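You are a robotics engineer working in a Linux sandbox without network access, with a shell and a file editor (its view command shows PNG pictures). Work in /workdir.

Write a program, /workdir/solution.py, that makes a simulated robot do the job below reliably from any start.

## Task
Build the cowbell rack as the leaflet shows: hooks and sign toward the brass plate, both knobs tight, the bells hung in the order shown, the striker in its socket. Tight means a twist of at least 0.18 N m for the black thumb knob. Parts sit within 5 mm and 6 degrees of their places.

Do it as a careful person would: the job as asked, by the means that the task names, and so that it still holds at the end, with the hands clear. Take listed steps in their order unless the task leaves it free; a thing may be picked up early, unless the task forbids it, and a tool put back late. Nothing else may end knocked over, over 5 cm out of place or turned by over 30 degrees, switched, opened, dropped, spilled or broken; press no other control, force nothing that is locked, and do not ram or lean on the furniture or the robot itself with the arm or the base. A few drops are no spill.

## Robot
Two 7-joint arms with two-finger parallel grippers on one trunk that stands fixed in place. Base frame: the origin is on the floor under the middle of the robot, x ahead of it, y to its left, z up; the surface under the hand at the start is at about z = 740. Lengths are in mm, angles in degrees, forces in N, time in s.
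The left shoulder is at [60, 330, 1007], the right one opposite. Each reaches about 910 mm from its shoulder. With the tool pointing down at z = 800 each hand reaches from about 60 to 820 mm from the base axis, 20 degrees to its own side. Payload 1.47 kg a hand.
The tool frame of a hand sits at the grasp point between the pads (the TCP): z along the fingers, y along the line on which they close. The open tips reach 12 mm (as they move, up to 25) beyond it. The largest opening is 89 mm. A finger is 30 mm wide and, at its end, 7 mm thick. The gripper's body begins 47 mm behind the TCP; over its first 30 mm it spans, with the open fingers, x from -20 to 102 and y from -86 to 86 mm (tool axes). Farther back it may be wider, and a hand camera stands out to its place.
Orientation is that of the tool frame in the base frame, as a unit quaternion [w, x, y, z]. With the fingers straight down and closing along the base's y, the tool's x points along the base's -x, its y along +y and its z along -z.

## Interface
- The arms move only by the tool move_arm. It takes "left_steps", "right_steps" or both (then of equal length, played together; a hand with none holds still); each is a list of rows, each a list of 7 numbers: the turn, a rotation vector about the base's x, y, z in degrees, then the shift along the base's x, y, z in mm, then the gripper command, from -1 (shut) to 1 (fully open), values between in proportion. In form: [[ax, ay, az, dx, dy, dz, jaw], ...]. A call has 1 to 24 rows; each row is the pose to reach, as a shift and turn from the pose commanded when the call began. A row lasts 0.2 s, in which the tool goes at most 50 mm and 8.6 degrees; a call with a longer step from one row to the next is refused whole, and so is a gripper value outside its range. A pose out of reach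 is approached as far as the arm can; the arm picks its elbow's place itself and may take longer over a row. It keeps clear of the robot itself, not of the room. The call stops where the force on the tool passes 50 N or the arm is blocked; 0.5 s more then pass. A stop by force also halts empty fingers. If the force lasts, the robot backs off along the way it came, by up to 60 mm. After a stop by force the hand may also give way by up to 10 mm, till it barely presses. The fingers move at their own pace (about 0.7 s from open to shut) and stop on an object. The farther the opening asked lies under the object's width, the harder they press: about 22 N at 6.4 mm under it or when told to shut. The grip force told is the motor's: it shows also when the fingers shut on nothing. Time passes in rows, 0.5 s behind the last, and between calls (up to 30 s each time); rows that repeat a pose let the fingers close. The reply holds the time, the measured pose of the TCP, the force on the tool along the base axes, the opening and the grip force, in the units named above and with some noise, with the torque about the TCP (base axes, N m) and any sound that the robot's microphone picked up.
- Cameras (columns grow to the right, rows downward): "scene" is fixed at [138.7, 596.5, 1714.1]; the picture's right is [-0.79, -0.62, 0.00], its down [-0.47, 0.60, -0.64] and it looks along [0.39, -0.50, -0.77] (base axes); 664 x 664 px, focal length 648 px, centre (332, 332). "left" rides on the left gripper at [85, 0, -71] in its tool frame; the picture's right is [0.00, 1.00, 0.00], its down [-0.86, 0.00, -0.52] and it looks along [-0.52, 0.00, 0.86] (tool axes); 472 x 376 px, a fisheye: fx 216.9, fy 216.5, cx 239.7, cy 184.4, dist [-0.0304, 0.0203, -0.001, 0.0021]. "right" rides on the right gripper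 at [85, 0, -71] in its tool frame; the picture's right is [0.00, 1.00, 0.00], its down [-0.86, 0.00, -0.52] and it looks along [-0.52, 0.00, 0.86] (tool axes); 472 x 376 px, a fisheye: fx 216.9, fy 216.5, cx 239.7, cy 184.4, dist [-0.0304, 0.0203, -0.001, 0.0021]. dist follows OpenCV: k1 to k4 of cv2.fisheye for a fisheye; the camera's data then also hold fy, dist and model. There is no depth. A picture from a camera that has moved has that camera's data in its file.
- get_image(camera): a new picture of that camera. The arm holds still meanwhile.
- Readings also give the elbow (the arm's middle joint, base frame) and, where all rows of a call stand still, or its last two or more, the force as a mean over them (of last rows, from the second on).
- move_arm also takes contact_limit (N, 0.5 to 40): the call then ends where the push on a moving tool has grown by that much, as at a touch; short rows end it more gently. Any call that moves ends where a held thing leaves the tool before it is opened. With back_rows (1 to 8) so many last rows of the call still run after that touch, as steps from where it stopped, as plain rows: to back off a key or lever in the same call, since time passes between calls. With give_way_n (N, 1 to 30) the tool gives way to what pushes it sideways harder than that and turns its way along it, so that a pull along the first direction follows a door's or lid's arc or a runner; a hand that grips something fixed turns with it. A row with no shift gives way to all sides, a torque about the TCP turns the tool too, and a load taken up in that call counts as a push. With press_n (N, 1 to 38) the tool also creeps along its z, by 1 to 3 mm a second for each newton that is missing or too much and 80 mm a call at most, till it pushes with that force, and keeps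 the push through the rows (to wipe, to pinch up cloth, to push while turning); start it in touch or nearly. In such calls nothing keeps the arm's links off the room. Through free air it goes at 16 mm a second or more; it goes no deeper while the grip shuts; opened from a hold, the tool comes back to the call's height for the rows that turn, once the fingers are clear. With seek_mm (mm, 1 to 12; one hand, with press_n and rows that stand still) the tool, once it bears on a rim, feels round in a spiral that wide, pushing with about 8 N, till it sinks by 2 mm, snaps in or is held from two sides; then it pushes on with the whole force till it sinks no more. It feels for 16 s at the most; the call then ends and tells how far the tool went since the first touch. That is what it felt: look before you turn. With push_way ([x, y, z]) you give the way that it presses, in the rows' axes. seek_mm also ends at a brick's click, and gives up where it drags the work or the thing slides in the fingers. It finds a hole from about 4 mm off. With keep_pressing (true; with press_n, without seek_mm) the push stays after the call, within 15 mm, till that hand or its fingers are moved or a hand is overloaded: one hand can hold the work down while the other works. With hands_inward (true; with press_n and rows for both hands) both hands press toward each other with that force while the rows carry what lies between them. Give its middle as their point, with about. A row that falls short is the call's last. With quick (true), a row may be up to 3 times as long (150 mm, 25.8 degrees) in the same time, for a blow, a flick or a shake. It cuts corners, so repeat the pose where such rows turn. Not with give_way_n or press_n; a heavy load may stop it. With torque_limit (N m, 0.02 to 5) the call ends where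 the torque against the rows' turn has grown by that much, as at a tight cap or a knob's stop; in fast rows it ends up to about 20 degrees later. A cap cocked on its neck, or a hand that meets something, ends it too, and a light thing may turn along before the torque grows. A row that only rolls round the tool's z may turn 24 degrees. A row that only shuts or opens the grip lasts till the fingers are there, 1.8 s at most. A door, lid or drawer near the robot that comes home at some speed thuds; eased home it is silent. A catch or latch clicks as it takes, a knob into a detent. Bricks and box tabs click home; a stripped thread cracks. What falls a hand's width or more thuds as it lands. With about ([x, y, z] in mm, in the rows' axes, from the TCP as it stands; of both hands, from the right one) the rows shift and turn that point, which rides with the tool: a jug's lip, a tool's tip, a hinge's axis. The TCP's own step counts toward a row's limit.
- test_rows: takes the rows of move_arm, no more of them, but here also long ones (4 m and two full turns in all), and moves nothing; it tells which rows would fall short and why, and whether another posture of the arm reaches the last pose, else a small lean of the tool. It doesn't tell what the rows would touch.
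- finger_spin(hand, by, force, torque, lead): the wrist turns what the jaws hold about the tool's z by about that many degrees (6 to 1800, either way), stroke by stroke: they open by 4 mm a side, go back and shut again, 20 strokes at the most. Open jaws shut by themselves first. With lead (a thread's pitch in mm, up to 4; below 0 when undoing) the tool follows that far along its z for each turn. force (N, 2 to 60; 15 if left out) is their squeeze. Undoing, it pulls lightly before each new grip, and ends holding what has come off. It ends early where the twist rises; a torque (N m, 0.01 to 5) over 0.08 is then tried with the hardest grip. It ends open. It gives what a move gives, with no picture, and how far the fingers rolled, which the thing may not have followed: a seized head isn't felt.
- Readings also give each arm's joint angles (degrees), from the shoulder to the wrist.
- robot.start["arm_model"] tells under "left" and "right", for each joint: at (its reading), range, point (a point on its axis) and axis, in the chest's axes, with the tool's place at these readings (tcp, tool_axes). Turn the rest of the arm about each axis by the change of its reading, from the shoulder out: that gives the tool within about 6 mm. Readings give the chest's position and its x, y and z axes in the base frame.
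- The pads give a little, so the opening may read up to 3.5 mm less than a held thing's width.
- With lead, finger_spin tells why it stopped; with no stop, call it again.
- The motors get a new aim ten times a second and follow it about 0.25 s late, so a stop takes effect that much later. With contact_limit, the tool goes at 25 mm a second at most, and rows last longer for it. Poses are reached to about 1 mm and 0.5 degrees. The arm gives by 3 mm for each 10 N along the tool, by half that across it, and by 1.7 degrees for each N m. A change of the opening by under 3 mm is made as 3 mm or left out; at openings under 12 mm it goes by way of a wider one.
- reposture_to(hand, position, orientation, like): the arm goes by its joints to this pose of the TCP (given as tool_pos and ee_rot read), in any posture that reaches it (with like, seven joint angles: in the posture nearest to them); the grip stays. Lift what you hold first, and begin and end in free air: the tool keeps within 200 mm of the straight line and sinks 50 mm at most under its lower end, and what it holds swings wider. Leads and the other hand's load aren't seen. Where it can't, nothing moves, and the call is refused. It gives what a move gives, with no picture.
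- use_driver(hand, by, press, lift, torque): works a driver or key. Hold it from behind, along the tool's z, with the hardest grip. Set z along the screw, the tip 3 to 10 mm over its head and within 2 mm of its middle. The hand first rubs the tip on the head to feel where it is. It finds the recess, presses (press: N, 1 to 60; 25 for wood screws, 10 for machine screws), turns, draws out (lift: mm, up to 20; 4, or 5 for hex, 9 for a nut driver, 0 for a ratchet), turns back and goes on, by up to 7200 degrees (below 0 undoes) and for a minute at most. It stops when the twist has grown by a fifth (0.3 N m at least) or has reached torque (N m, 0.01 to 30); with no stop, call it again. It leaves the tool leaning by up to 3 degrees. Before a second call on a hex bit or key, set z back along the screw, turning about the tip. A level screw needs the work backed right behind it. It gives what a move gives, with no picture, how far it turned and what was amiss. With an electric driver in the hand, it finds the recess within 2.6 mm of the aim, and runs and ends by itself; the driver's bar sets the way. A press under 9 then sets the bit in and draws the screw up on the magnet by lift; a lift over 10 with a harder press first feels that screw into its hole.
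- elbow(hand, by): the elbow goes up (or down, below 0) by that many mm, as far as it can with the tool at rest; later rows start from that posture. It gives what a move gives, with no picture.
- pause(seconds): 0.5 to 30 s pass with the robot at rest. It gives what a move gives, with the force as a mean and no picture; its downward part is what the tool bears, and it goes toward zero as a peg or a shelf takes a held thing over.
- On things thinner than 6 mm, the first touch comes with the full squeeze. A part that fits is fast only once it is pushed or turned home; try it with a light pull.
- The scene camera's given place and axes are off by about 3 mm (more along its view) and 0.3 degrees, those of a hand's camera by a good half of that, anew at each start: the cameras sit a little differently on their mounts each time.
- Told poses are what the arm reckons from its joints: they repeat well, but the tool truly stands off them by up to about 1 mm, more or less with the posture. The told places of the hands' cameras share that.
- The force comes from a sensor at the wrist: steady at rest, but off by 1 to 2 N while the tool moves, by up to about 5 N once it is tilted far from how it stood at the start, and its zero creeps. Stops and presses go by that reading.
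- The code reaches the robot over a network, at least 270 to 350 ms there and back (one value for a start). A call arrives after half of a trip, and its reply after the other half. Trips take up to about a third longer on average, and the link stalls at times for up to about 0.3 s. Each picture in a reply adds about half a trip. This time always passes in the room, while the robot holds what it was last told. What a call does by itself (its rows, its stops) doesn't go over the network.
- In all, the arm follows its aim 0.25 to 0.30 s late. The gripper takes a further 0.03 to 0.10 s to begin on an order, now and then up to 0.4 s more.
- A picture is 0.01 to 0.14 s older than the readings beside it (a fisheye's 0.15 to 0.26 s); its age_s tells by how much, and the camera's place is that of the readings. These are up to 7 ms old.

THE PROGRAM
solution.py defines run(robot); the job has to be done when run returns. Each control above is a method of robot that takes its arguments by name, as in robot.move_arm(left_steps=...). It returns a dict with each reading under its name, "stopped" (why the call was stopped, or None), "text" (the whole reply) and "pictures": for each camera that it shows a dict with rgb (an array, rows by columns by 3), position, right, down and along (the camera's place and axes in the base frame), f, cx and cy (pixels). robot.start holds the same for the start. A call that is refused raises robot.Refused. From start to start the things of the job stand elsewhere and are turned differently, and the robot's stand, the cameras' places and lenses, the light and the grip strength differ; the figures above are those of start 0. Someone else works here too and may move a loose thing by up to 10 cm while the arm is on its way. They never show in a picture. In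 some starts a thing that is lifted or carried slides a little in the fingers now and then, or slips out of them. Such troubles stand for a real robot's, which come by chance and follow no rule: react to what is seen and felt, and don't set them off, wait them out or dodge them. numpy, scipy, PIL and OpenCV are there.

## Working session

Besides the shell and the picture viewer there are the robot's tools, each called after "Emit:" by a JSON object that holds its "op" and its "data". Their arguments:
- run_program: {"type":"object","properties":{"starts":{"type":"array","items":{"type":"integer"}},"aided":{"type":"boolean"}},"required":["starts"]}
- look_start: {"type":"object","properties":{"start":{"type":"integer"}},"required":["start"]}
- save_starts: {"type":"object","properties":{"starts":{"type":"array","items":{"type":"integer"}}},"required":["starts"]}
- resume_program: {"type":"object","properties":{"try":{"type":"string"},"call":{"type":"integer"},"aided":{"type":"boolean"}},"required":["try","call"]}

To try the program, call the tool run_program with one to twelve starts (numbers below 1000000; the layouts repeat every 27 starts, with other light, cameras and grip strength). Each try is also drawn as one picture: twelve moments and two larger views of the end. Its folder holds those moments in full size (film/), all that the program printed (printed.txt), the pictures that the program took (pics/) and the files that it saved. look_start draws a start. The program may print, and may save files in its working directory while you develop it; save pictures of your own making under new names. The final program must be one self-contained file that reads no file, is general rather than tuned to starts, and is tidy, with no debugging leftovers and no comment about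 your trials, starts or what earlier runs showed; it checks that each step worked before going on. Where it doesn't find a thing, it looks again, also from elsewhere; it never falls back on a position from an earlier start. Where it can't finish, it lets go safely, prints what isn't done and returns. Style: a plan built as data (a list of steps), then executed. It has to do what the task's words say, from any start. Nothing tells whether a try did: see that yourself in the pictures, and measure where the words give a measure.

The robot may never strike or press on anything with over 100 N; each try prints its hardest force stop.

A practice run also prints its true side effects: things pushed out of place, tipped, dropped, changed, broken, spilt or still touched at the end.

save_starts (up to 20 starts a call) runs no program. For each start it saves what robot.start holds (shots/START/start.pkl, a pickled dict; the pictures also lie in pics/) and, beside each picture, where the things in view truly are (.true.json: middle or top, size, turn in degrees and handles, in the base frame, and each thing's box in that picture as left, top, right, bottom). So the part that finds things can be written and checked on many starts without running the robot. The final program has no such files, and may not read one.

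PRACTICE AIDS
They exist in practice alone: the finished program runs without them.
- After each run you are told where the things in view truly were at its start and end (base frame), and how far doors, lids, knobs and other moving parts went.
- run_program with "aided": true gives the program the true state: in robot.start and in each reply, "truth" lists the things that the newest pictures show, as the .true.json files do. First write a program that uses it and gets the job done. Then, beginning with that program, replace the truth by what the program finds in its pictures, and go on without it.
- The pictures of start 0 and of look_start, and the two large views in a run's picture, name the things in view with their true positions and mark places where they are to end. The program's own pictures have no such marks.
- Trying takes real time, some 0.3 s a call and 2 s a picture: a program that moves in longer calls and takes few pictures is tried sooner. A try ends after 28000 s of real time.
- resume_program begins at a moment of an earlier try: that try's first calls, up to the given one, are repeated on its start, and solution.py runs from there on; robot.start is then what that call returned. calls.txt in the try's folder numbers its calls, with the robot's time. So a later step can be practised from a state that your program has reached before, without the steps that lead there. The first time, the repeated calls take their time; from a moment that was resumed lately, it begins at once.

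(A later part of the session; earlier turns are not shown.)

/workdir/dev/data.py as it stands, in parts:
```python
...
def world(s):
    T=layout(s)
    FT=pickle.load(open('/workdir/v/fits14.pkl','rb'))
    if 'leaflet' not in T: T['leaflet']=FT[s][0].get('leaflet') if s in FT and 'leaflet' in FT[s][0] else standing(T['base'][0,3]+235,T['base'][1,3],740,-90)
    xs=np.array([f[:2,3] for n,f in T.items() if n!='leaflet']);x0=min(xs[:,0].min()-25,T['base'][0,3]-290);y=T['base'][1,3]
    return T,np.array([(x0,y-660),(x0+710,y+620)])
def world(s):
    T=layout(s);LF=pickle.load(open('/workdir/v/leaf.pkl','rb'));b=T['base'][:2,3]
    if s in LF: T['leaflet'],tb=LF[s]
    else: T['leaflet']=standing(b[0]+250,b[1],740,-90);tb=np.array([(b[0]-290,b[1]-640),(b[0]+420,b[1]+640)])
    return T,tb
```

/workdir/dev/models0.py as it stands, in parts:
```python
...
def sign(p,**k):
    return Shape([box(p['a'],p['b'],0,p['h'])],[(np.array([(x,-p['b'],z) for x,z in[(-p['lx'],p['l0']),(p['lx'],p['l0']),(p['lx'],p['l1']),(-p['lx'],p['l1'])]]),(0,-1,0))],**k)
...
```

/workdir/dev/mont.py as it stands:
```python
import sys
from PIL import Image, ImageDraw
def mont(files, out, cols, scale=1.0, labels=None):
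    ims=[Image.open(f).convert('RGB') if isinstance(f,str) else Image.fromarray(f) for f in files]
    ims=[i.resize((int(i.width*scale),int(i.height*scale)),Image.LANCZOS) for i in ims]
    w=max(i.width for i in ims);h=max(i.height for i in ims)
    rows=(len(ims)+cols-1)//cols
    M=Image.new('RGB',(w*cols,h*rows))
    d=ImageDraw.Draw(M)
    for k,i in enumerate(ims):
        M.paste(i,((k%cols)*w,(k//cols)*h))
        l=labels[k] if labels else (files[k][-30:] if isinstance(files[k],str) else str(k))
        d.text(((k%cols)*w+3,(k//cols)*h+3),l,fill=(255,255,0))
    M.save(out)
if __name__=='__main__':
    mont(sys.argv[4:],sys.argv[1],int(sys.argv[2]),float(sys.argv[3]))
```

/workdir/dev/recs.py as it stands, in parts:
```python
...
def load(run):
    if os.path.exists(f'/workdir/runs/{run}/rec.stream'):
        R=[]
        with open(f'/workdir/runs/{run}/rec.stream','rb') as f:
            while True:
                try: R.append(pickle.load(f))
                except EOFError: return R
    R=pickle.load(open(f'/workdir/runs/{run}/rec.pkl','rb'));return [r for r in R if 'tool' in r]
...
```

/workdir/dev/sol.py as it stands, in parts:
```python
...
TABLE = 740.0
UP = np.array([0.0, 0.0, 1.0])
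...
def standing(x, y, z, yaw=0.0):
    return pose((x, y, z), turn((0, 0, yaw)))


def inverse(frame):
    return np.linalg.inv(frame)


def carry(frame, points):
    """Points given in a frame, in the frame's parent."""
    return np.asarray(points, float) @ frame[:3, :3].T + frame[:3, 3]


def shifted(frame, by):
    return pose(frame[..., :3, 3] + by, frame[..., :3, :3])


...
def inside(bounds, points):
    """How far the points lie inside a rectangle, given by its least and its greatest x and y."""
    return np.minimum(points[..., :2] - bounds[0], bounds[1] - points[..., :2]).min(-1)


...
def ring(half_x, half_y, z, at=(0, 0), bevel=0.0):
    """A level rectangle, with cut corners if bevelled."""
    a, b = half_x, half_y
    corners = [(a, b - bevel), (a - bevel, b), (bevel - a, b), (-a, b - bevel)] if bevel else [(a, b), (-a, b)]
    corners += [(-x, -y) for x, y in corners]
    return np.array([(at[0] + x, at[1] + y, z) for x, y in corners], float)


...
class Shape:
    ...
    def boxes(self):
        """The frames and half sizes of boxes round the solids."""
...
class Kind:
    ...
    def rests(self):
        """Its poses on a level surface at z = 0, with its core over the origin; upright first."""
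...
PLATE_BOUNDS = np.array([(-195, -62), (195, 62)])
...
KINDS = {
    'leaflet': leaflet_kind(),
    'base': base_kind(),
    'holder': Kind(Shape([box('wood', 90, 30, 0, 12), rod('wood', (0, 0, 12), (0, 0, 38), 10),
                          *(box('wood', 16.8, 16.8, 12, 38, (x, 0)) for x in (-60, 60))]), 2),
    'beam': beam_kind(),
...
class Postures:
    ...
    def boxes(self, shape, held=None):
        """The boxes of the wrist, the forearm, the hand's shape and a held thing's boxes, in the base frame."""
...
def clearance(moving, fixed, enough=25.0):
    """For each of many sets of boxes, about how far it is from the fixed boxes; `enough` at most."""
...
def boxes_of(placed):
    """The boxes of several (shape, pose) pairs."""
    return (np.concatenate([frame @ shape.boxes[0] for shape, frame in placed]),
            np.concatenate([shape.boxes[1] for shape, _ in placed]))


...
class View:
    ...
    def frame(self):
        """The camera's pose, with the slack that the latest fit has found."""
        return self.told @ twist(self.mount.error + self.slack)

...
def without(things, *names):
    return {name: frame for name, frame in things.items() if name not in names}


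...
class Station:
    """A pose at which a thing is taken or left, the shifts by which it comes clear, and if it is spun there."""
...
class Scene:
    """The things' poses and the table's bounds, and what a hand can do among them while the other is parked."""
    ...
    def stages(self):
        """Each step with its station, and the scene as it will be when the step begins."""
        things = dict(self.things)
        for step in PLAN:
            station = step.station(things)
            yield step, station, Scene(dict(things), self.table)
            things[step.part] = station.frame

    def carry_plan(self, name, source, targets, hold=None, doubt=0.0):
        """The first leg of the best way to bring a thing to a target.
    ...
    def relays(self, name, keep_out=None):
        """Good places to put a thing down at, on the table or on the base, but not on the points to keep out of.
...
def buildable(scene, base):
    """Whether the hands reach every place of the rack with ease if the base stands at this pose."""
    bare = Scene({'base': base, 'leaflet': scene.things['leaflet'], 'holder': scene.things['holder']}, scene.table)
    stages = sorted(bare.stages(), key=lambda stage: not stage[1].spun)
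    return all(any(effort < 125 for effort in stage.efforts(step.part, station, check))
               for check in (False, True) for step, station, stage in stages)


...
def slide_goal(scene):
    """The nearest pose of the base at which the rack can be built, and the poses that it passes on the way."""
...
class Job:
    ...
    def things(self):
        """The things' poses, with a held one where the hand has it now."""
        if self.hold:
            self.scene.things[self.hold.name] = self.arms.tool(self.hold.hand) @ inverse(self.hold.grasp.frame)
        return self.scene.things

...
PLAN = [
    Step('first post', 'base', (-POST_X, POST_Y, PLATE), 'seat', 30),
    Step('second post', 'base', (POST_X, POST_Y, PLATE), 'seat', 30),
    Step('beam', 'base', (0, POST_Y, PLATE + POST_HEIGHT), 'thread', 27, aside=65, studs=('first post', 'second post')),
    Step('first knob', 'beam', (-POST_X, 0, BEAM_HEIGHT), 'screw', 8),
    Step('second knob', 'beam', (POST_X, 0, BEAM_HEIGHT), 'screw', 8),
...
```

```bash
cd /workdir && cat src/00_head.py src/20_shapes.py src/30_robot.py
```

```text
"""Builds the cowbell rack.

Every part has a solid model. The hand cameras find the parts by colour and measure them by their edges; a planner
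picks the hand, the grasp and the way; PLAN, near the end of the file, lists the steps. Lengths are in mm, angles
in degrees, and a pose is a 4 x 4 matrix.
"""
from contextlib import suppress
from dataclasses import dataclass, replace
from functools import cached_property, lru_cache
from itertools import product

import cv2
import numpy as np
from scipy.sparse.csgraph import dijkstra
from scipy.spatial import ConvexHull
from scipy.spatial.transform import Rotation

TABLE = 740.0
UP = np.array([0.0, 0.0, 1.0])
HANDS = ('left', 'right')
SIDE = {'left': 1, 'right': -1}


class Trouble(Exception):
    """A step went wrong; it may work when tried again."""
# ---------------------------------------------------------------------------------------------------- solid models

def ring(half_x, half_y, z, at=(0, 0), bevel=0.0):
    """A level rectangle, with cut corners if bevelled."""
    a, b = half_x, half_y
    corners = [(a, b - bevel), (a - bevel, b), (bevel - a, b), (-a, b - bevel)] if bevel else [(a, b), (-a, b)]
    corners += [(-x, -y) for x, y in corners]
    return np.array([(at[0] + x, at[1] + y, z) for x, y in corners], float)


def circle(centre, radius, axis=UP, sides=16):
    axis = unit(axis)
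    across = unit(np.cross((0, 1, 0) if abs(axis[2]) > 0.9 else UP, axis))
    angles = np.arange(sides)[:, None] * 2 * np.pi / sides
    return centre + radius * (np.cos(angles) * across + np.sin(angles) * np.cross(axis, across))


def box(colour, half_x, half_y, low, high, at=(0, 0)):
    return colour, ring(half_x, half_y, low, at), ring(half_x, half_y, high, at)


def rod(colour, a, b, radius, end_radius=None, sides=16):
    axis = np.subtract(b, a)
    return colour, circle(a, radius, axis, sides), circle(b, end_radius or radius, axis, sides)


def spindle(colour, *profile):
    """Solids turned about z, from (z, radius) pairs."""
    return [rod(colour, (0, 0, low), (0, 0, high), a, b, 20) for (low, a), (high, b) in zip(profile, profile[1:])]


class Shape:
    """Convex solids, each a colour and two rings that it is spanned between, and outlines drawn on their tops.

    The first solid is the main one; its middle is the core.
    """

    def __init__(self, solids, marks=(), front=None):
        self.solids, self.marks, self.front = solids, marks, front
        self.corners = np.vstack([np.vstack(rings) for _, *rings in solids])
        self.middle = (self.corners.min(0) + self.corners.max(0)) / 2
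        self.radius = length(self.corners - self.middle).max()
        self.core = np.vstack(solids[0][1:]).mean(0)
        self.faces = []
        for _, low, high in solids:
            next_low, next_high = np.roll(low, -1, 0), np.roll(high, -1, 0)
            normals = unit(np.vstack([np.cross(next_high - low, high - next_low),
                                      np.cross(low, next_low).sum(0), np.cross(high, next_high).sum(0)]))
            spots = np.vstack([(low + next_high) / 2, low[0], high[0]])
            normals *= np.sign(dot(normals, spots - (low + high).mean(0) / 2))[:, None]
            self.faces.append(np.c_[normals, dot(normals, spots)])
        self.planes = np.vstack(self.faces)
        self.first_plane = np.cumsum([0] + [len(faces) for faces in self.faces[:-1]])

    def distance(self, points):
        """About how far the points lie outside."""
        heights = points @ self.planes[:, :3].T - self.planes[:, 3]
        return np.maximum.reduceat(heights, self.first_plane, 1).min(1)

    def hides(self, eye, points, margin=0.0):
        """Which points the shape, grown by the margin, hides from the eye; all in its own frame."""
        rays, hidden = points - eye, np.zeros(len(points), bool)
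        nearest = np.clip(rays @ (self.middle - eye) / dot(rays, rays), 0, 1)[:, None] * rays + eye
        close = length(nearest - self.middle) < self.radius + 2 * abs(margin)
        rate = rays[close] @ self.planes[:, :3].T
        crossing = (self.planes[:, 3] + margin - self.planes[:, :3] @ eye) / np.where(rate == 0, 1e-12, rate)
        enter = np.maximum.reduceat(np.where(rate < 0, crossing, 0), self.first_plane, 1)
        leave = np.minimum.reduceat(np.where(rate >= 0, crossing, 1), self.first_plane, 1)
        hidden[close] = np.any(np.maximum(enter, 0) < np.minimum(leave, 1), 1)
        return hidden

    @cached_property
    def parts(self):
        """For each of its colours, the shape of the solids that show it."""
        return {colour: Shape([solid for solid in self.solids if colour in (solid[0], self.front)])
                for colour in {self.front, *(solid[0] for solid in self.solids)} - {None}}

    @cached_property
    def boxes(self):
        """The frames and half sizes of boxes round the solids."""
        frames, halves = [], []
        for (_, *rings), faces in zip(self.solids, self.faces):
            z = faces[-1, :3]
            y = unit(np.cross(z, (1, 0, 0) if abs(z[0]) < 0.9 else UP))
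            axes = np.c_[np.cross(y, z), y, z]
            corners = np.vstack(rings) @ axes
            frames.append(pose(axes @ (corners.max(0) + corners.min(0)) / 2, axes))
            halves.append(np.ptp(corners, axis=0) / 2)
        return np.array(frames), np.array(halves)

    @cached_property
    def edges(self):
        """Points along the edges: place, step to the next, the normals on both sides, and if it is a crease."""
        joined = {}
        for (_, low, high), faces in zip(self.solids, self.faces):
            normals = faces[:, :3]
            for i in range(len(low)):
                for a, b, other in ((low[i - 1], low[i], -2), (high[i - 1], high[i], -1), (low[i], high[i], i)):
                    key = tuple(np.round(a + b, 2))
                    joined[key] = a, b, normals[:-2][i - 1], joined[key][2] if key in joined else normals[other]
        lines = list(joined.values())
        creased = [a @ b < 0.68 for _, _, a, b in lines]
        for outline in self.marks:
            lines += [(a, b, UP, UP) for a, b in zip(outline, np.roll(outline, -1, 0))]
            creased += [True] * len(outline)
        start, end, first, second = (np.array(column) for column in zip(*lines))
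        counts = np.ceil(length(end - start) / np.clip(self.radius / 30, 2, 5)).astype(int)
        line = np.repeat(np.arange(len(lines)), counts)
        steps = ((end - start) / counts[:, None])[line]
        places = start[line] + steps * np.concatenate([np.arange(n) + 0.5 for n in counts])[:, None]
        return places, steps, first[line], second[line], np.array(creased)[line]

    @cached_property
    def skin(self):
        """Points spread over the surface, in no order: place, normal and the colour's layer."""
        random, samples = np.random.default_rng(0), []
        hulls = [ConvexHull(np.vstack(rings)) for _, *rings in self.solids]
        for (colour, *_), hull in zip(self.solids, hulls):
            a, b, c = triangles = hull.points[hull.simplices.T]
            areas = length(np.cross(b - a, c - a))
            count = int(10 + (200 + 2 * self.radius) * hull.area / sum(other.area for other in hulls)) if colour else 0
            chosen = np.searchsorted(np.cumsum(areas) / areas.sum(), (np.arange(count) + 0.5) / count)
            places = np.einsum('nk,knj->nj', random.dirichlet((2, 2, 2), count), triangles[:, chosen])
            for place, normal in zip(places, hull.equations[chosen, :3]):
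                samples.append((place, normal, self.front if self.front and normal[1] < -0.9 else colour))
        places, normals, colours = (np.array(column) for column in zip(*samples))
        outer = random.permutation(np.flatnonzero(self.distance(places + 0.3 * normals) > 0))
        return places[outer], normals[outer], np.array([LAYER[colour] for colour in colours[outer]])


@dataclass(eq=False)
class Pinch:
    """A place where a part can be held: its middle, the axis that the jaws close on, and the width there.

    The jaws come in wider than that by `play`.
    """
    centre: tuple
    axis: int
    width: float
    cost: float = 0.0
    taper: float = 0.0
    play: float = 18.0

    @property
    def opening(self):
        return round(self.width + self.play)

    def holds(self, width):
        """Whether shut jaws that stand this wide have the part."""
        return -5 - self.taper < width - self.width < 3


@dataclass(eq=False)
class Kind:
    """A kind of thing that looks the same `folds` times round its z.

    It stands upright or lies on a side named in `downs`. In the poses `doubles` it has the same outline too.
    """
    shape: Shape
    folds: int = 1
    downs: tuple = ()
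    pinches: tuple = ()
    doubles: tuple = ()

    @cached_property
    def twins(self):
        return pose(axes=turn(np.outer(np.arange(self.folds), UP) * 360 / self.folds))

    @cached_property
    def rests(self):
        """Its poses on a level surface at z = 0, with its core over the origin; upright first."""
        rests = []
        for down in ((0, 0, -1), *self.downs):
            axes = turn((180, 0, 0) if down[2] == 1 else swing(unit(down), -UP))
            x, y, _ = axes @ self.shape.core
            rests.append(pose((-x, -y, -(self.shape.corners @ axes[2]).min()), axes))
        return rests

    def twin_near(self, frame, other):
        """Of the poses that look like this one, the one that is turned most like the other."""
        if self.folds == ROUND:
            return pose(frame[:3, 3], turn(swing(other[:3, 2], frame[:3, 2])) @ other[:3, :3])
        twins = frame @ self.twins
        return twins[np.argmax(np.einsum('nij,ij->n', twins[:, :3, :3], other[:3, :3]))]


PLATE, SOCKET_TOP, POST_HEIGHT, BEAM_HEIGHT, SLOT_TOP = 20.0, 50.0, 150.0, 18.0, 27.0
PLATE_BOUNDS = np.array([(-195, -62), (195, 62)])
POST_X, POST_Y = 168.0, 22.3
STRIKER_AT = (173.1, -43.8)
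HOOKS_X, HOOK_TIP_Y, HOOK_Z = (-111.0, -37.0, 37.0, 111.0), -54.5, 9.0
ROUND = 24


def base_kind():
    sockets = [(x, POST_Y) for x in (-POST_X, POST_X)]
    solids = [box('slate', 195, 62, 0, 19.2), box('yellow', 45, 8, 19.2, 20.4, (0, -52)),
              rod('black', (*STRIKER_AT, 19.2), (*STRIKER_AT, 48), 11)]
    solids += [box('black', 15.3, 15.3, 19.2, SOCKET_TOP, at) for at in sockets]
    return Kind(Shape(solids, [ring(13.1, 13.1, SOCKET_TOP, at) for at in sockets] + [circle((*STRIKER_AT, 48), 8.2)]))


def beam_kind():
    solids = [box('wood', 190, 14, 0, BEAM_HEIGHT), box('wood', 76.1, 12, BEAM_HEIGHT, SLOT_TOP)]
    for x in HOOKS_X:
        solids += [rod('yellow', (x, -14, HOOK_Z), (x, -23.2, HOOK_Z), 5, sides=10),
                   rod('yellow', (x, -23.2, HOOK_Z), (x, HOOK_TIP_Y, HOOK_Z), 2.5, sides=10),
                   rod('yellow', (x, HOOK_TIP_Y, HOOK_Z), (x, HOOK_TIP_Y, 16), 2.5, sides=10)]
    marks = [ring(71.2, 7.5, SLOT_TOP)] + [circle((x, 0, BEAM_HEIGHT), 3.7, sides=10) for x in (-POST_X, POST_X)]
    return Kind(Shape(solids, marks), 1, ((0, 1, 0), (0, 0, 1)), (Pinch((0, 0, 10), 1, 28),))


def bell_kind(colour, mouth, shoulder, top):
    """A cowbell, from the half sizes of its mouth and its shoulder and the height of its loop."""
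    body = top - 27.5
    solids = [(colour, ring(*mouth, 0, bevel=5.1), ring(*shoulder, body, bevel=4.1))]
    for side in (-1, 1):
        roof = [np.array([(x, -5, z), (x, 5, z), (x, 5, z - 2.2), (x, -5, z - 2.2)])
                for x, z in ((side * 13.3, top - 7.8), (0, top))]
        solids += [box(colour, 1.1, 5, body, top - 8.8, (side * 12.2, 0)), (colour, *roof)]
    slopes = np.subtract(mouth, shoulder) / body
    pinches = [Pinch((0, 0, top - 15), 0, 26.6)]
    pinches += [Pinch((0, 0, body - 16), axis, 2 * mouth[axis], 80, 2 * slopes[axis] * body) for axis in (0, 1)]
    return Kind(Shape(solids), 2, ((0, 1, slopes[1]), (1, 0, slopes[0])), pinches)


def leaflet_kind():
    slope = pose((0, -96, 8), turn((-30, 0, 0)))
    board = ('paper', *(carry(slope, ring(210, 1.5, z, (0, 1.5))) for z in (0, 297)))
    return Kind(Shape([board, box('paper', 210, 96, 0, 3)]))


POST = Kind(Shape([box('wood', 11, 11, 0, POST_HEIGHT), rod(None, (0, 0, POST_HEIGHT), (0, 0, 177), 3, sides=10)]),
            4, ((1, 0, 0),), (Pinch((0, 0, 128), 1, 22), Pinch((0, 0, 95), 1, 22, 20)))
KNOB = Kind(Shape(spindle('black', (0, 14), (16, 14), (22, 7.8))), ROUND, ((1, 0, 0), (0, 0, 1)),
            (Pinch((0, 0, 9), 1, 28), Pinch((0, 0, 11), 2, 22, 90), *(Pinch((0, 0, z), 1, 28, 90) for z in (6, 14.5))))
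KINDS = {
    'leaflet': leaflet_kind(),
    'base': base_kind(),
    'holder': Kind(Shape([box('wood', 90, 30, 0, 12), rod('wood', (0, 0, 12), (0, 0, 38), 10),
                          *(box('wood', 16.8, 16.8, 12, 38, (x, 0)) for x in (-60, 60))]), 2),
    'beam': beam_kind(),
    'first post': POST,
    'second post': POST,
    'striker': Kind(Shape([rod('wood', (0, 0, 0), (0, 0, 86), 6, sides=12),
                           *spindle('red', (86, 7), (87.5, 10.5), (91, 12), (101, 12), (104.5, 10.5), (106, 7))]),
                    ROUND, ((1, 0, -0.066),), (Pinch((0, 0, 96), 1, 24), Pinch((0, 0, 62), 1, 12, 40))),
    'sign': Kind(Shape([box('wood', 70, 6, 0, 50)], front='white'), 1, ((1, 0, 0), (-1, 0, 0), (0, 1, 0), (0, -1, 0)),
                 (Pinch((0, 0, 34), 1, 12), *(Pinch((x, 0, 34), 1, 12, 30) for x in (-30, 30)),
                  *(Pinch((x, 0, 25), 2, 50, 40) for x in (-30, 30))), (pose(50 * UP, turn((0, 180, 0))),)),
    'red bell': bell_kind('red', (31, 21.2), (22.6, 14), 83),
    'yellow bell': bell_kind('yellow', (27.7, 19), (20.2, 12.5), 76.6),
    'green bell': bell_kind('green', (24.3, 16.5), (17.6, 10.8), 70.8),
    'white bell': bell_kind('white', (21.5, 14.7), (16, 9.8), 65.7),
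    'first knob': KNOB,
    'second knob': KNOB,
}
# ---------------------------------------------------------------------------------------------------- robot model

UPPER_ARM, FOREARM, FOREARM_BEND, WRIST_BACK, WRIST_OFFSET = 297.7, 351.2, 12.75, 247.0, 76.0
STRETCH, MOST_ROLL, MOST_LEAN, FULL_OPENING = 636.0, 150.0, 61.0, 88.9
CAMERA = pose((85, 0, -70.5), np.array([[0, -0.856, -0.517], [1, 0, 0], [0, -0.517, 0.856]]))


def shoulder(hand):
    return np.array([60.0, 330.0 * SIDE[hand], 1007.0])


def fingertip(opening):
    """How far the fingers reach beyond the TCP."""
    return 25 - 13 * (opening / FULL_OPENING) ** 2


def tool_axes(yaw, lean=(0, 0, 0)):
    """The fingers down and the camera's side toward the yaw, then leaned by a level rotation vector."""
    return turn(lean) @ turn(np.multiply.outer(yaw, UP)) @ np.diag([1.0, -1.0, -1.0])


def stance_of(hand, tool):
    """A pose of the tool as x, y, z, yaw and lean; the yaw counts on from where the wrist is untwisted."""
    lean = swing(-UP, tool[:3, 2])
    wound = bearing(tool[:3, 3] - shoulder(hand)) + Postures(hand, tool[None]).roll[0]
    return np.r_[tool[:3, 3], wound + wrap(bearing(turn(-lean) @ tool[:3, 0]) - wound), lean[:2]]


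def tools_at(stances):
    return pose(stances[..., :3], tool_axes(stances[..., 3], stances[..., [4, 5, 5]] * (1, 1, 0)))


def backed(tools, by):
    """Poses of the tool, drawn back along the fingers."""
    return shifted(tools, -tools[..., :3, 2] * np.asarray(by)[..., None])


@lru_cache(maxsize=None)
def gripper(opening, shut=None):
    """The hand's shape in the tool's frame; with `shut`, all that its fingers sweep in closing to that width."""
    inner, outer, tip = (shut or opening) / 2, opening / 2, fingertip(shut or opening)
    spans = [((-24, 28), (-52, 52), (-78, -45)), ((-39, 39), (-52, 52), (-180, -78)),
             ((-59, -39), (-18, 18), (-124, -76)), ((70, 110), (-17, 17), (-102, -60)),
             ((39, 70), (-8, 8), (-128, -92))]
    for side in (-1, 1):
        spans += [((-15.5, 15.5), (side * inner, side * (outer + 12)), (tip - 40, tip)),
                  ((-15, 15), (side * inner, side * (outer + 30)), (tip - 54, tip - 40)),
                  ((-15, 15), (side * inner, side * min(87, outer + 52)), (-82, tip - 54))]
    return Shape([box('black', np.ptp(x) / 2, np.ptp(y) / 2, *z, (np.mean(x), np.mean(y))) for x, y, z in spans])


@lru_cache(maxsize=None)
def fingers(opening):
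    """The fingers' shape as their own camera sees them."""
    solids, inner, tip = [], opening / 2, fingertip(opening)
    for side in (-1, 1):
        solids += [box('black', 15, 5.5, tip - 42, tip, (0, side * (inner + 5))),
                   ('black', ring(15, 11, tip - 34, (0, side * (inner + 11))),
                    ring(16, 32, tip - 64, (0, side * (inner + 28))))]
    return Shape(solids)


class Postures:
    """How an arm stands, with its elbow up, at many poses of its tool."""

    def __init__(self, hand, tools):
        self.tools, x, z = tools, tools[:, :3, 0], tools[:, :3, 2]
        back = tools[:, :3, 3] - WRIST_BACK * z - shoulder(hand)
        forearm = unit(unit(back * (1, 1, 0)) - 0.2 * UP)
        for _ in range(4):
            self.outward = unit(forearm - dot(forearm, z)[:, None] * z)
            wrist = back - WRIST_OFFSET * self.outward
            span, level = length(wrist), unit(wrist * (1, 1, 0))
            bend = np.arccos(np.clip((span ** 2 + FOREARM ** 2 - UPPER_ARM ** 2) / (2 * span * FOREARM), -1, 1))
            slope = (np.arcsin(wrist[:, 2] / span) - bend)[:, None]
            forearm = level * np.cos(slope - np.radians(FOREARM_BEND)) + UP * np.sin(slope - np.radians(FOREARM_BEND))
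        self.wrist, self.along = wrist + shoulder(hand), level * np.cos(slope) + UP * np.sin(slope)
        self.roll = np.degrees(np.arctan2(dot(np.cross(x, self.outward), z), dot(x, self.outward)))
        self.span, self.lean, self.pitch = span, angle_between(z, -UP), angle_between(forearm, z)
        self.nearness = length(wrist[:, :2])

    def slack(self):
        """How far each posture is inside the arm's limits, in mm or degrees; below zero outside."""
        return np.min([STRETCH - self.span, self.nearness - 130, self.tools[:, 0, 3] - 240,
                       MOST_ROLL - abs(self.roll), self.pitch - 14, MOST_LEAN - self.lean], 0)

    def strain(self):
        """What the postures cost: an upright tool and an arm that is neither stretched nor twisted are best."""
        return (self.lean + 0.015 * self.lean ** 2 + 0.1 * abs(self.roll)
                + 0.7 * (self.span - 590).clip(0) + 4 * (30 - self.pitch).clip(0))

    def boxes(self, shape, held=None):
        """The boxes of the wrist, the forearm, the hand's shape and a held thing's boxes, in the base frame."""
        z, across = self.tools[:, :3, 2], unit(np.cross(UP, self.along))
        wrist = pose(self.wrist + 38 * self.outward + 12 * z,
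                     np.stack([self.outward, np.cross(z, self.outward), z], -1))
        forearm = pose(self.wrist - self.along * 160, np.stack([self.along, across, np.cross(self.along, across)], -1))
        frames, halves = (np.concatenate(both) for both in zip(shape.boxes, held)) if held else shape.boxes
        return (np.concatenate([wrist[:, None], forearm[:, None], self.tools[:, None] @ frames], 1),
                np.vstack([(80, 62, 56), (200, 70, 50), halves]))


def clearance(moving, fixed, enough=25.0):
    """For each of many sets of boxes, about how far it is from the fixed boxes; `enough` at most."""
    (frames, halves), (others, other_halves) = moving, fixed
    if len(frames) > 300:
        return np.concatenate([clearance((part, halves), fixed, enough) for part in np.array_split(frames, 2)])
    centres = frames[:, :, :3, 3].reshape(-1, 3)
    reach = np.tile(length(halves), len(frames)) + enough
    result = np.full(len(frames), float(enough))
    pairs = [np.flatnonzero(np.all(abs((centres - other[:3, 3]) @ other[:3, :3]) - half < reach[:, None], 1))
             for other, half in zip(others, other_halves)]
    i, j = np.concatenate(pairs), np.repeat(np.arange(len(others)), [len(p) for p in pairs])
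    a, b, first, second = halves[i % len(halves)], other_halves[j], frames.reshape(-1, 4, 4)[i, :3], others[j, :3]
    axes = first[:, :, :3].transpose(0, 2, 1) @ second[:, :, :3]
    apart = np.einsum('nij,ni->nj', first[:, :, :3], second[:, :, 3] - first[:, :, 3])
    spread = abs(axes)
    room = np.maximum((abs(apart) - a - np.einsum('nij,nj->ni', spread, b)).max(1),
                      (abs(np.einsum('nij,ni->nj', axes, apart)) - b - np.einsum('nij,ni->nj', spread, a)).max(1))
    i, a, b, axes, apart, spread, room = (values[room < enough] for values in (i, a, b, axes, apart, spread, room))
    p, q = [1, 2, 0], [2, 0, 1]
    crossed = (abs(apart[:, q, None] * axes[:, p] - apart[:, p, None] * axes[:, q])
               - a[:, p, None] * spread[:, q] - a[:, q, None] * spread[:, p]
               - b[:, None, p] * spread[:, :, q] - b[:, None, q] * spread[:, :, p])
    sines = np.sqrt(np.maximum(1 - axes ** 2, 1e-9))
    crossed = np.where(sines > 0.05, crossed / sines, -np.inf).max((1, 2), initial=-np.inf)
    np.minimum.at(result, i // len(halves), np.maximum(room, crossed))
    return result


def boxes_of(placed):
    """The boxes of several (shape, pose) pairs."""
    return (np.concatenate([frame @ shape.boxes[0] for shape, frame in placed]),
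            np.concatenate([shape.boxes[1] for shape, _ in placed]))
```

```bash
cd /workdir && for d in runs/020_* runs/024_*; do f=$d/log.txt; [ -f $f ] || continue; echo "$d: $(grep -h TROUBLE $f | sed 's/.*TROUBLE//' | cut -c1-60 | sort | uniq -c | tr '\n' ';' | tr -s ' ' | cut -c1-300)"; done; cat dev/data.py | head -60
```

```text
runs/020_start54:  1 a part slipped out of the left hand [(array([ 676.6, -127.1; 2 no hand can bring the yellow bell to its place [(array([530; 1 no hand can bring the yellow bell to its place [(array([555; 1 no hand can bring the yellow bell to its place [(array([573; 1 no hand can bring the yellow bell to its plac
runs/020_start55:  1 a part slipped out of the left hand [(array([627.2, 467. , ; 1 a part slipped out of the right hand [(array([ 597.2, -242.; 1 the base is not to be found [(array([543.2, -16.4, 836.5]),; 1 the base is not where it was [(array([634.2, -3.5, 987. ]); 1 the beam has slid in the fingers [(array([634.
runs/020_start56: 
runs/020_start58:  1 a part slipped out of the left hand [(array([470.2, -2.9, ; 1 a part slipped out of the right hand [(array([ 589.5, -265.; 1 no hand can bring the red bell to its place [(array([ 578.9; 1 no hand can bring the red bell to its place [(array([ 624.3; 1 no hand can bring the red bell to its place [(
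runs/020_start61:  1 the beam does not go into its place [(array([ 597.7, -126.7; 1 the beam does not go into its place [(array([ 598.3, -126.9; 1 the second knob has slid in the fingers [(array([ 675.9, -2;
runs/020_start64:  1 a part slipped out of the left hand [(array([552.7, 179.9, ; 1 the green bell is not to be found [(array([ 672.6, -164.7, ; 1 the green bell is not where it was [(array([ 676.5, -142.3,; 1 the left hand finds no clear way [] ; 1 the right arm fell short [(array([ 360.4, -227.5, 1000.9]),; 1 the r
runs/020_start66:  1 a part slipped out of the right hand [(array([ 636.1, -426.; 1 no hand can bring the red bell to its place [(array([ 754.3; 1 no hand can bring the red bell to its place [(array([621.2,; 1 the beam does not go into its place [(array([601.9, 20.7, ; 1 the beam does not go into its place [(array([6
runs/020_start69: 
runs/020_start73:  1 a part slipped out of the right hand [(array([ 588. , -401.; 1 a part slipped out of the right hand [(array([ 638.2, -322.; 1 the beam does not go into its place [(array([ 620.7, -146.6; 1 the beam does not go into its place [(array([ 620.9, -147.4; 1 the beam does not go into its place [(array([
runs/020_start74:  1 a part slipped out of the left hand [(array([481.8, -88. , ;
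runs/020_start75:  1 a part slipped out of the left hand [(array([ 564.6, -283. ; 1 the first post does not go into its place [(array([ 564.7, ; 1 the first post does not go into its place [(array([ 565.3, ; 1 the first post does not go into its place [(array([ 565.4, ; 1 the first post does not go into its place [(a
runs/020_start78:  1 the beam does not go into its place [(array([630.8, 46.5, ; 1 the red bell is not where it was [(array([ 663.3, -271.8, ;
runs/024_start103:  1 the left hand finds no clear way [] ;
runs/024_start104:  1 the second knob is not where it was [(array([622.4, 575.6, ;
runs/024_start107:  1 a part slipped out of the right hand [(array([ 698.9, -448.; 1 the first knob has slid in the fingers [(array([ 625.8, -16;
runs/024_start86:  1 the green bell is not where it was [(array([629.3, -57.4, 9; 1 the green bell is not where it was [(array([629.4, -58.2, 9; 1 the green bell is not where it was [(array([629.5, -57.3, 9; 1 the green bell is not where it was [(array([629.6, -58.3, 9; 1 the green bell is not where it was [(array([6
runs/024_start89:  6 no hand can bring the second knob to its place [(array([ 61; 1 no hand can bring the second knob to its place [(array([ 67; 7 no hand can bring the second knob to its place [(array([ 74; 1 no hand can bring the second knob to its place [(array([ 75; 1 the second knob is not where it was [(array([
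runs/024_start90: 
runs/024_start92:  1 the second post does not go into its place [(array([625.6, ;
runs/024_start94: 
runs/024_start95:  1 the holder is not to be found [(array([ 748.6, -136.5, 862; 1 the holder is not to be found [(array([482., -9., 832.]), ; 1 the holder is not to be found [(array([483.8, 7.6, 833.9]; 1 the holder is not to be found [(array([523.7, 26.2, 854.7]; 1 the holder is not to be found [(array([526.7, 25.1
runs/024_start97:  1 the green bell is not where it was [(array([596. , 37.8, 9; 1 the green bell is not where it was [(array([596.1, 39.1, 9; 1 the green bell is not where it was [(array([603.3, 39.5, 9;
runs/024_start98:  1 no hand can bring the first knob to its place [(array([ 667; 2 no hand can bring the first knob to its place [(array([686.; 2 no hand can bring the first knob to its place [(array([687.; 3 no hand can bring the first knob to its place [(array([766.;
runs/024_start99:  1 the base is not where it was [(array([ 647. , -155.2, 943.;
import sys,pickle,json; sys.path.insert(0,'/workdir/dev')
from sol import *
from mont import mont
np.set_printoptions(suppress=True,precision=2,linewidth=170)
def tool(r,h): return pose(r[h+'_tool_pos'],Rotation.from_quat(r[h+'_ee_rot'],scalar_first=True).as_matrix())
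def views_of(L,mounts=None):
    mounts=mounts or {h:Mount() for h in HANDS}
    return [View(r['pictures'][c],mounts[c],[(fingers(round(r[c+'_grip_width'])),tool(r,c),1.)]) for c,r in L if c!='scene']
def truth_of(items):
    out={};seen=set()
    for t in items:
        key=(t['name'],tuple(t['centre']))
        if key in seen: continue
        seen.add(key);n=t['name']
        k=[k for k in KINDS if k not in out and (k.split()[0] in n.split() if 'bell' in k else k.split()[-1] in n.split())]
        if not k: continue
        F=standing(*t['centre'][:2],t['foot_top_z'][0],t['yaw'])
        out[k[0]]=F@pose((0,21.5,0)) if k[0]=='beam' else F
    if 'holder' not in out and 'striker' in out: out['holder']=out['striker']@standing(0,0,-12,90)
    return out
def draw(v,things,scale=2,gamma=.8,only=None):
    im=cv2.resize(v.lens['rgb'][:315],None,fx=scale,fy=scale,interpolation=cv2.INTER_CUBIC);im=((im/255.)**gamma*255).astype('u1')
    for n,F in things.items():
        if only and n not in only: continue
        e=v.edges(KINDS[n].shape,F,v.frame,screens_of(without(things,n)),2)
        for u in v.project(e[0],v.frame) if e else []: cv2.circle(im,tuple(np.rint((u+.5)*scale-.5).astype(int)),0,(0,255,255),-1)
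    return im
import glob
def layout(s):
    items=[]
    for f in sorted(glob.glob(f'/workdir/shots/{s}/**/*.true.json',recursive=True)+glob.glob(f'/workdir/shots/{s+27}/**/*.true.json',recursive=True)*0):
        j=json.load(open(f));items+=j if isinstance(j,list) else j.get('things',[])
    return truth_of(items)
def world(s):
    T=layout(s)
    FT=pickle.load(open('/workdir/v/fits14.pkl','rb'))
    if 'leaflet' not in T: T['leaflet']=FT[s][0].get('leaflet') if s in FT and 'leaflet' in FT[s][0] else standing(T['base'][0,3]+235,T['base'][1,3],740,-90)
    xs=np.array([f[:2,3] for n,f in T.items() if n!='leaflet']);x0=min(xs[:,0].min()-25,T['base'][0,3]-290);y=T['base'][1,3]
    return T,np.array([(x0,y-660),(x0+710,y+620)])
def world(s):
    T=layout(s);LF=pickle.load(open('/workdir/v/leaf.pkl','rb'));b=T['base'][:2,3]
    if s in LF: T['leaflet'],tb=LF[s]
    else: T['leaflet']=standing(b[0]+250,b[1],740,-90);tb=np.array([(b[0]-290,b[1]-640),(b[0]+420,b[1]+640)])
    return T,tb
```

```bash
cd /workdir && cat dev/par.sh; cat > dev/t_drop.py <<'EOF'
"""Monte-Carlo: can a dropped part be brought to its place?  python t_drop.py layouts..."""
import time,os
from data import *
def prepared(n):
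    f=f'/workdir/v/prep{n}.pkl'
    if os.path.exists(f): return pickle.load(open(f,'rb'))
    T,tb=world(n);sc=Scene(T,tb)
    if not buildable(sc,T['base']):
        way=slide_goal(sc);shape=KINDS['base'].shape
        swept=np.vstack([carry(fr,ring(210,77,50)) for fr in way]);boxes=(way[:,None]@shape.boxes[0],shape.boxes[1])
        for name in (s.part for s in PLAN):
            if clearance(boxes,boxes_of([(KINDS[name].shape,T[name])])).min()<10:
                r=sc.relays(name,swept);T[name]=min(r,key=lambda s:s.cost).frame
        T['base']=way[-1]@np.eye(4)
        w=way[-1];T['base']=shifted(w,8*w[:3,1]*np.sign(w[0,1]))
    pickle.dump((T,tb),open(f,'wb'));return T,tb
def sample(step,station,stage,rng):
    name=step.part;k=KINDS[name];src=stage.things[name][:3,3];dst=station.frame[:3,3]+station.way[-1]
    W={'post':[0,1],'knob':[.35,.35,.3],'sign':[0,0,0,.5,.5],'beam':[.6,.3,.1],'bell':[.2,.6,.2],'striker':[0,1]}[name.split()[-1]]
    u=rng.uniform(0,1);r=rng.choice(len(W),p=W)
    for i in range(400):
        p=src+(dst-src)*u+rng.normal(size=3)*(45+i/4)
        F=standing(p[0],p[1],TABLE,rng.uniform(0,360))@k.rests[r]
        if inside(stage.table,carry(F,k.shape.core))<8: 
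            if i==0: return None,r
            continue
        if inside(PLATE_BOUNDS,carry(inverse(stage.things['base']),carry(F,k.shape.core)))>5: F=shifted(F,19.6*UP)
        if clearance(((shifted(F,1.5*UP)@k.shape.boxes[0])[None],k.shape.boxes[1]),boxes_of([(KINDS[m].shape,f) for m,f in without(stage.things,name).items()]))[0]>0: return F,r
    return None,r
if __name__=='__main__':
  for a in sys.argv[1:]:
    n=int(a);T,tb=prepared(n%27);rng=np.random.default_rng(n);out=[]
    for step,station,stage in Scene(T,tb).stages():
        F,r=sample(step,station,stage,rng)
        if F is None: print(n,step.part,'OFF',flush=True);continue
        stage.things[step.part]=F;t=time.time()
        try: stage.carry_plan(step.part,Station(F,30*UP[None]),[station]);ok='ok'
        except Trouble: ok='FAIL'
        out.append((step.part,dict(stage.things),tb,ok))
        print(n,step.part,ok,'rest',r,'at',F[:3,3].round(),'inbase',carry(inverse(T['base']),F[:3,3]).round(),round(time.time()-t),flush=True)
    pickle.dump(out,open(f'/workdir/v/drop{n}.pkl','wb'))
EOF
(cd dev; OMP_NUM_THREADS=1 python t_drop.py $(seq 0 2 26) > /tmp/drop_a.txt 2>&1 & OMP_NUM_THREADS=1 python t_drop.py $(seq 1 2 26) > /tmp/drop_b.txt 2>&1 & wait) ; cat /tmp/drop_?.txt | grep -c ok; cat /tmp/drop_?.txt | grep -v ' ok'
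```

```text
#!/bin/bash
# usage: par.sh script a b c ... : splits the arguments over two processes
s=$1; shift; n=$(( ($#+1)/2 )); export OMP_NUM_THREADS=1 OPENBLAS_NUM_THREADS=1
python $s "${@:1:$n}" > /tmp/a.txt 2>&1 & python $s "${@:$((n+1))}" > /tmp/b.txt 2>&1; wait; cat /tmp/a.txt /tmp/b.txt
Still running in the background as job /tmp/bash_jobs.1000/8641833379c8 (pid 11729).
```

```bash
cd /workdir && cat src/45_search.py; cat /tmp/drop_?.txt | grep -c ok; cat /tmp/drop_?.txt | grep -v ' ok'
```

```text
SURE, LIKELY = 0.59, 0.45
RANDOM = np.vstack([np.zeros(6), np.random.default_rng(0).normal(size=(1500, 6))])


def edges_met(views, name, frame, things):
    """How much edge the views show of a thing at this pose, and how much they should."""
    total = np.zeros(2)
    for view in views:
        found = view.edges(KINDS[name].shape, frame, view.frame, screens_of(without(things, name)), 2)
        if found:
            offsets, strength, weight = found[2:]
            total += weight @ (strength * np.exp(-offsets ** 2)).max(1), weight.sum()
    return total


def colours_met(views, name, frame, things):
    """How much colour the views show of a thing at this pose, how much they should, and its share that is in sight."""
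    shape, screens, total = KINDS[name].shape, screens_of(without(things, name)), np.zeros(3)
    places, normals, layers = shape.skin
    for view in views:
        eye = view.frame
        facing = dot(unit(carry(inverse(frame), eye[:3, 3]) - places), normals).clip(0)
        pixels, seen = view.shows(carry(frame, places), eye, [(shape, frame, -0.15), *screens])
        nearness = min(1.0, 300 / length(eye[:3, 3] - carry(frame, shape.middle))) ** 2
        shown = nearness * facing * seen
        total += shown @ view.pick(view.colours, pixels, layers), shown.sum(), shown.sum() / facing.sum()
    return total


def agreement(views, name, frame, things):
    """How well the views bear out a thing at this pose, from 0 to 1."""
    colour, edge = colours_met(views, name, frame, things), edges_met(views, name, frame, things)
    return np.sqrt(colour[0] / (colour[1] + 2) * edge[0] / (edge[1] + 2)) * min(colour[2] / 0.1, 1)


def ranked(views, evidence, shape, frames, count=None):
    """Poses of a shape, those first that the colours in the views speak for most at so many of its points."""
    places, normals, layers = (values[:count] for values in shape.skin)
    scores, says = np.zeros(len(frames)), np.full(len(frames), 0.6 * len(places))
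    for batch in np.array_split(np.arange(len(frames)), len(frames) * len(places) // 50000 + 1):
        axes = frames[batch, :3, :3].transpose(0, 2, 1)
        points, outward = places @ axes + frames[batch, None, :3, 3], normals @ axes
        for view, gains in zip(views, evidence):
            facing = 0.2 + np.einsum('npi,npi->np', unit(view.frame[:3, 3] - points), outward).clip(0)
            pixels = view.project(points, view.frame)
            scores[batch] += dot(facing, view.pick(gains, pixels, layers))
            says[batch] += dot(facing, view.pick(gains, pixels, -1))
    return frames[np.argsort(-scores / says)]


def likeliest(views, evidence, shape, frames):
    """Of many poses of a shape, the three best that are not alike."""
    for count, keep in ((12, len(frames) // 20 + 1000), (60, 300), (None, 100)):
        frames = ranked(views, evidence, shape, frames, count)[:keep]
    chosen, corners = [], np.c_[shape.corners, np.ones(len(shape.corners))]
    while len(frames) and len(chosen) < 3:
        chosen.append(frames[0])
        frames = frames[length((frames - frames[0]) @ corners.T, 1).max(1) > 8 + shape.radius / 10]
    return chosen


def best_fit(views, guesses, things, reach=5):
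    """Of several guesses at one thing, the fitted pose that agrees best with the views, and how well it does."""
    found = []
    for guess in guesses:
        frame = fit(views, [guess], things, reach=reach + (reach > 3) * guess.shape.radius // 40)[0]
        found.append((frame, agreement(views, guess.name, frame, {**things, **guess.placed(frame)})))
    return best_of(*found)


def best_of(*found):
    return max(found, key=lambda option: option[1])


def track(views, guess, things, table):
    """Measures a thing that is at or near its guessed pose; only clear evidence moves it far from there."""
    others = without(things, *guess.placed(guess.frame))
    still, drawn = best_fit(views, [guess], others, 3), best_fit(views, [guess], others)
    frame, score = drawn if drawn[1] > still[1] + 0.03 else still
    if score < SURE + 0.15:
        near = guess.moved(RANDOM * [2 * free * (free > 1) for free in guess.freedom])
        frames = likeliest(views, [view.evidence(others, table) for view in views], guess.shape, near)
        moved = best_fit(views, [replace(guess, frame=frame) for frame in frames], others)
        frame, score = moved if moved[1] > max(score + 0.08, SURE - 0.05) else (frame, score)
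    return KINDS[guess.name].twin_near(frame, guess.frame), score


def track_held(views, guess, things, table):
    """Measures a thing in the fingers: it may have slid down, along its anchor's z, or more seldom swung."""
    others = without(things, guess.name)
    slides = [replace(guess, frame=shifted(guess.frame, by * guess.anchor[:3, 2])) for by in (-4, 4, 8)]
    still, slid = best_fit(views, [guess], others, 3), best_fit(views, slides, others, 3)
    best = slid if slid[1] > still[1] + 0.03 else still
    if best[1] < SURE + 0.11:
        swung = track(views, replace(guess, freedom=SWUNG), things, table)
        before, after = (edges_met(views, guess.name, frame, others)[0] for frame, _ in (best, swung))
        best = swung if swung[1] > best[1] + 0.1 and after > 1.1 * before else best
    return best


def sunk(name, frame, things):
    """The share of a thing at this pose that would be inside the others."""
    places, normals, _ = KINDS[name].shape.skin
    points = carry(frame, places - 2 * normals)
    return sum(np.mean(KINDS[other].shape.distance(carry(inverse(at), points)) < -1) for other, at in things.items())


def resting_guesses(views, evidence, name, rest, cells, spacing):
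    """The likeliest poses of a thing that rests on one side over one of the cells."""
    kind, shape = KINDS[name], KINDS[name].shape
    yaws = np.arange(0, 360 / kind.folds if rest is kind.rests[0] else 360, 115 * spacing / shape.radius)
    if name == 'leaflet':
        yaws = yaws[abs(yaws - 270) < 45]
    else:
        points = cells + carry(rest, shape.core)
        picked = [view.pick(gains, view.project(points, view.frame)) for view, gains in zip(views, evidence)]
        gains = sum(values[:, np.unique(shape.skin[2])].max(1) for values in picked) / (1 + sum(picked)[:, -1])
        cells = cells[np.argsort(-gains)[:np.clip(np.sum(gains > 0.1), 20, 900)]]
    frames = likeliest(views, evidence, shape, pose(cells[:, None], turn(np.outer(yaws, UP))).reshape(-1, 4, 4) @ rest)
    if name != 'leaflet':
        core = pose(carry(frames[0], shape.core))
        frames.append(core @ standing(0, 0, 0, 180) @ inverse(core) @ frames[0])
    guesses = [Guess(name, frame) for frame in frames]
    for spread in (1, 0.5):
        nudges = RANDOM[:80] * spread * spacing * np.array([1, 1, 0, 0, 0, 60 / shape.radius])
        guesses = [Guess(name, ranked(views, evidence, shape, guess.moved(nudges))[0]) for guess in guesses]
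    return guesses


def leaning_guesses(views, evidence, name, frame):
    """The likeliest poses of a thing that leans on something, somewhere near this pose."""
    shape = KINDS[name].shape
    for spread in (3, 2, 1, 0.5):
        near = Guess(name, frame).moved(RANDOM * LOOSE * spread)
        lowest = (near[:, 2] @ np.c_[shape.corners, np.ones(len(shape.corners))].T).min(1)
        frames = likeliest(views, evidence, shape, shifted(near, (TABLE - lowest).clip(0)[:, None] * UP))
        frame = frames[0]
    return [Guess(name, frame, LOOSE) for frame in frames]


def search(views, name, others, table, care):
    """Looks for a thing all over the table and the base, on one side after another, and then in other places.

    Without care, the first clear find will do; with a care of 2, it also looks for the thing leaning.
    """
    kind, evidence, best, tried = KINDS[name], [view.evidence(others, table) for view in views], (None, -1.0), []
    spacing = np.clip(kind.shape.radius / 16, 4, 7 if kind.pinches else 12)
    cells = grid(table, spacing)
    if 'base' in others:
        cells[:, 2] += PLATE * (inside(PLATE_BOUNDS, carry(inverse(others['base']), cells)) > 0)
    if 'leaflet' in others:
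        cells = cells[inside(((-215, -100), (215, 300)), carry(inverse(others['leaflet']), cells)) < 0]

    def resting(rest, over):
        guesses = resting_guesses(views, evidence, name, rest, over, spacing)
        guesses = [guess for guess in guesses if sunk(name, guess.frame, others) < 0.2] or guesses[:1]
        first = best_fit(views, guesses, others)
        place, sure = best_of(first, best_fit(views, [Guess(name, first[0])], others))
        return place, sure * np.clip(1.5 - 5 * sunk(name, place, others), 0.1, 1)

    for _ in range(3):
        for rest in kind.rests:
            frame, score = found = resting(rest, cells)
            tried.append(frame)
            if score > max(best[1] + 0.02, LIKELY) and rest is not kind.rests[0]:
                nearest = np.argsort(length(cells - carry(frame, kind.shape.core)))[:100]
                upright = resting(kind.rests[0], cells[nearest])
                found = upright if upright[1] > score - (0.02 if care else 0.07) else found
            best = found if score > best[1] + 0.02 else best
            if best[1] > SURE + 0.1 and not care:
                return best
        if best[1] > SURE + 0.04:
            return best
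        for frame in tried:
            cells = cells[length((cells - carry(frame, kind.shape.core))[:, :2]) > 30 + kind.shape.radius / 3]
    for frame in tried[:len(kind.rests)] if care > 1 and kind.pinches else ():
        frame, score = best_fit(views, leaning_guesses(views, evidence, name, frame), others)
        best = (frame, score) if score > best[1] + 0.06 and sunk(name, frame, others) < 0.1 else best
    return best


def grid(bounds, spacing):
    """Points in a rectangle at the table's height."""
    x, y = np.meshgrid(*(np.arange(low, high, spacing) for low, high in np.transpose(bounds)))
    return np.c_[x.ravel(), y.ravel(), np.full(x.size, TABLE)]


def table_bounds(views):
    """The least and the greatest x and y at which the views show the table."""
    cells = grid(((240, -900), (1200, 900)), 5)
    found, sought = np.zeros((2, len(cells)))
    for view in views:
        pixels = view.project(cells, view.frame)
        seen = view.pick(view.clear, pixels) & (length(cells - view.frame[:3, 3]) < 750)
        found, sought = found + seen * view.pick(view.colours, pixels, LAYER['table']), sought + seen
    bare = cells[found > 0.6 * sought, :2]
    if len(bare) < 5000:
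        raise Trouble('the table is not in sight')
    return np.percentile(bare, (0.5, 99.5), 0) + [[-3], [3]]
83
0 beam FAIL rest 1 at [608.  95. 774.] inbase [-88. -32.  34.] 5
0 white bell FAIL rest 0 at [681. -93. 760.] inbase [107.  19.  20.] 2
2 beam FAIL rest 1 at [ 487. -130.  754.] inbase [  63. -183.   14.] 4
2 green bell FAIL rest 0 at [ 698. -153.  760.] inbase [119.  22.  20.] 2
2 striker FAIL rest 1 at [ 671. -195.  766.] inbase [156. -12.  26.] 6
4 beam FAIL rest 1 at [544. -89. 754.] inbase [-87. -83.  14.] 4
4 sign FAIL rest 3 at [622. 212. 746.] inbase [-367.   52.    6.] 6
4 striker FAIL rest 1 at [ 628. -183.  766.] inbase [ 22. -20.  26.] 6
6 first knob FAIL rest 0 at [596. 261. 760.] inbase [-133.   14.   20.] 10
6 sign FAIL rest 3 at [575. 120. 766.] inbase [  8. -13.  26.] 6
6 yellow bell FAIL rest 1 at [480. -17. 759.] inbase [ 141. -112.   19.] 3
6 white bell FAIL rest 1 at [506. -43. 755.] inbase [168. -87.  15.] 3
6 striker FAIL rest 1 at [645.   4. 766.] inbase [126.  53.  26.] 7
8 striker FAIL rest 1 at [ 610. -198.  766.] inbase [ 19. -47.  26.] 6
10 beam FAIL rest 1 at [485. -62. 754.] inbase [ -28. -185.   14.] 5
1 beam FAIL rest 0 at [787. 361. 740.] inbase [-368.  116.    0.] 2
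1 second knob FAIL rest 1 at [ 672. -149.  774.] inbase [141.  -2.  34.] 16
1 sign FAIL rest 3 at [672.  73. 766.] inbase [-81.  -1.  26.] 6
1 striker FAIL rest 1 at [706.  43. 766.] inbase [-50.  34.  26.] 6
3 first post FAIL rest 1 at [752. 143. 751.] inbase [ 139. -163.   11.] 2
3 sign FAIL rest 4 at [587.  60. 766.] inbase [116.  20.  26.] 5
5 yellow bell FAIL rest 0 at [679.  31. 760.] inbase [-57.  22.  20.] 2
5 striker FAIL rest 1 at [620. 107. 766.] inbase [-127.  -45.   26.] 7
7 white bell FAIL rest 1 at [ 819. -145.  755.] inbase [ 30. 180.  15.] 3
```

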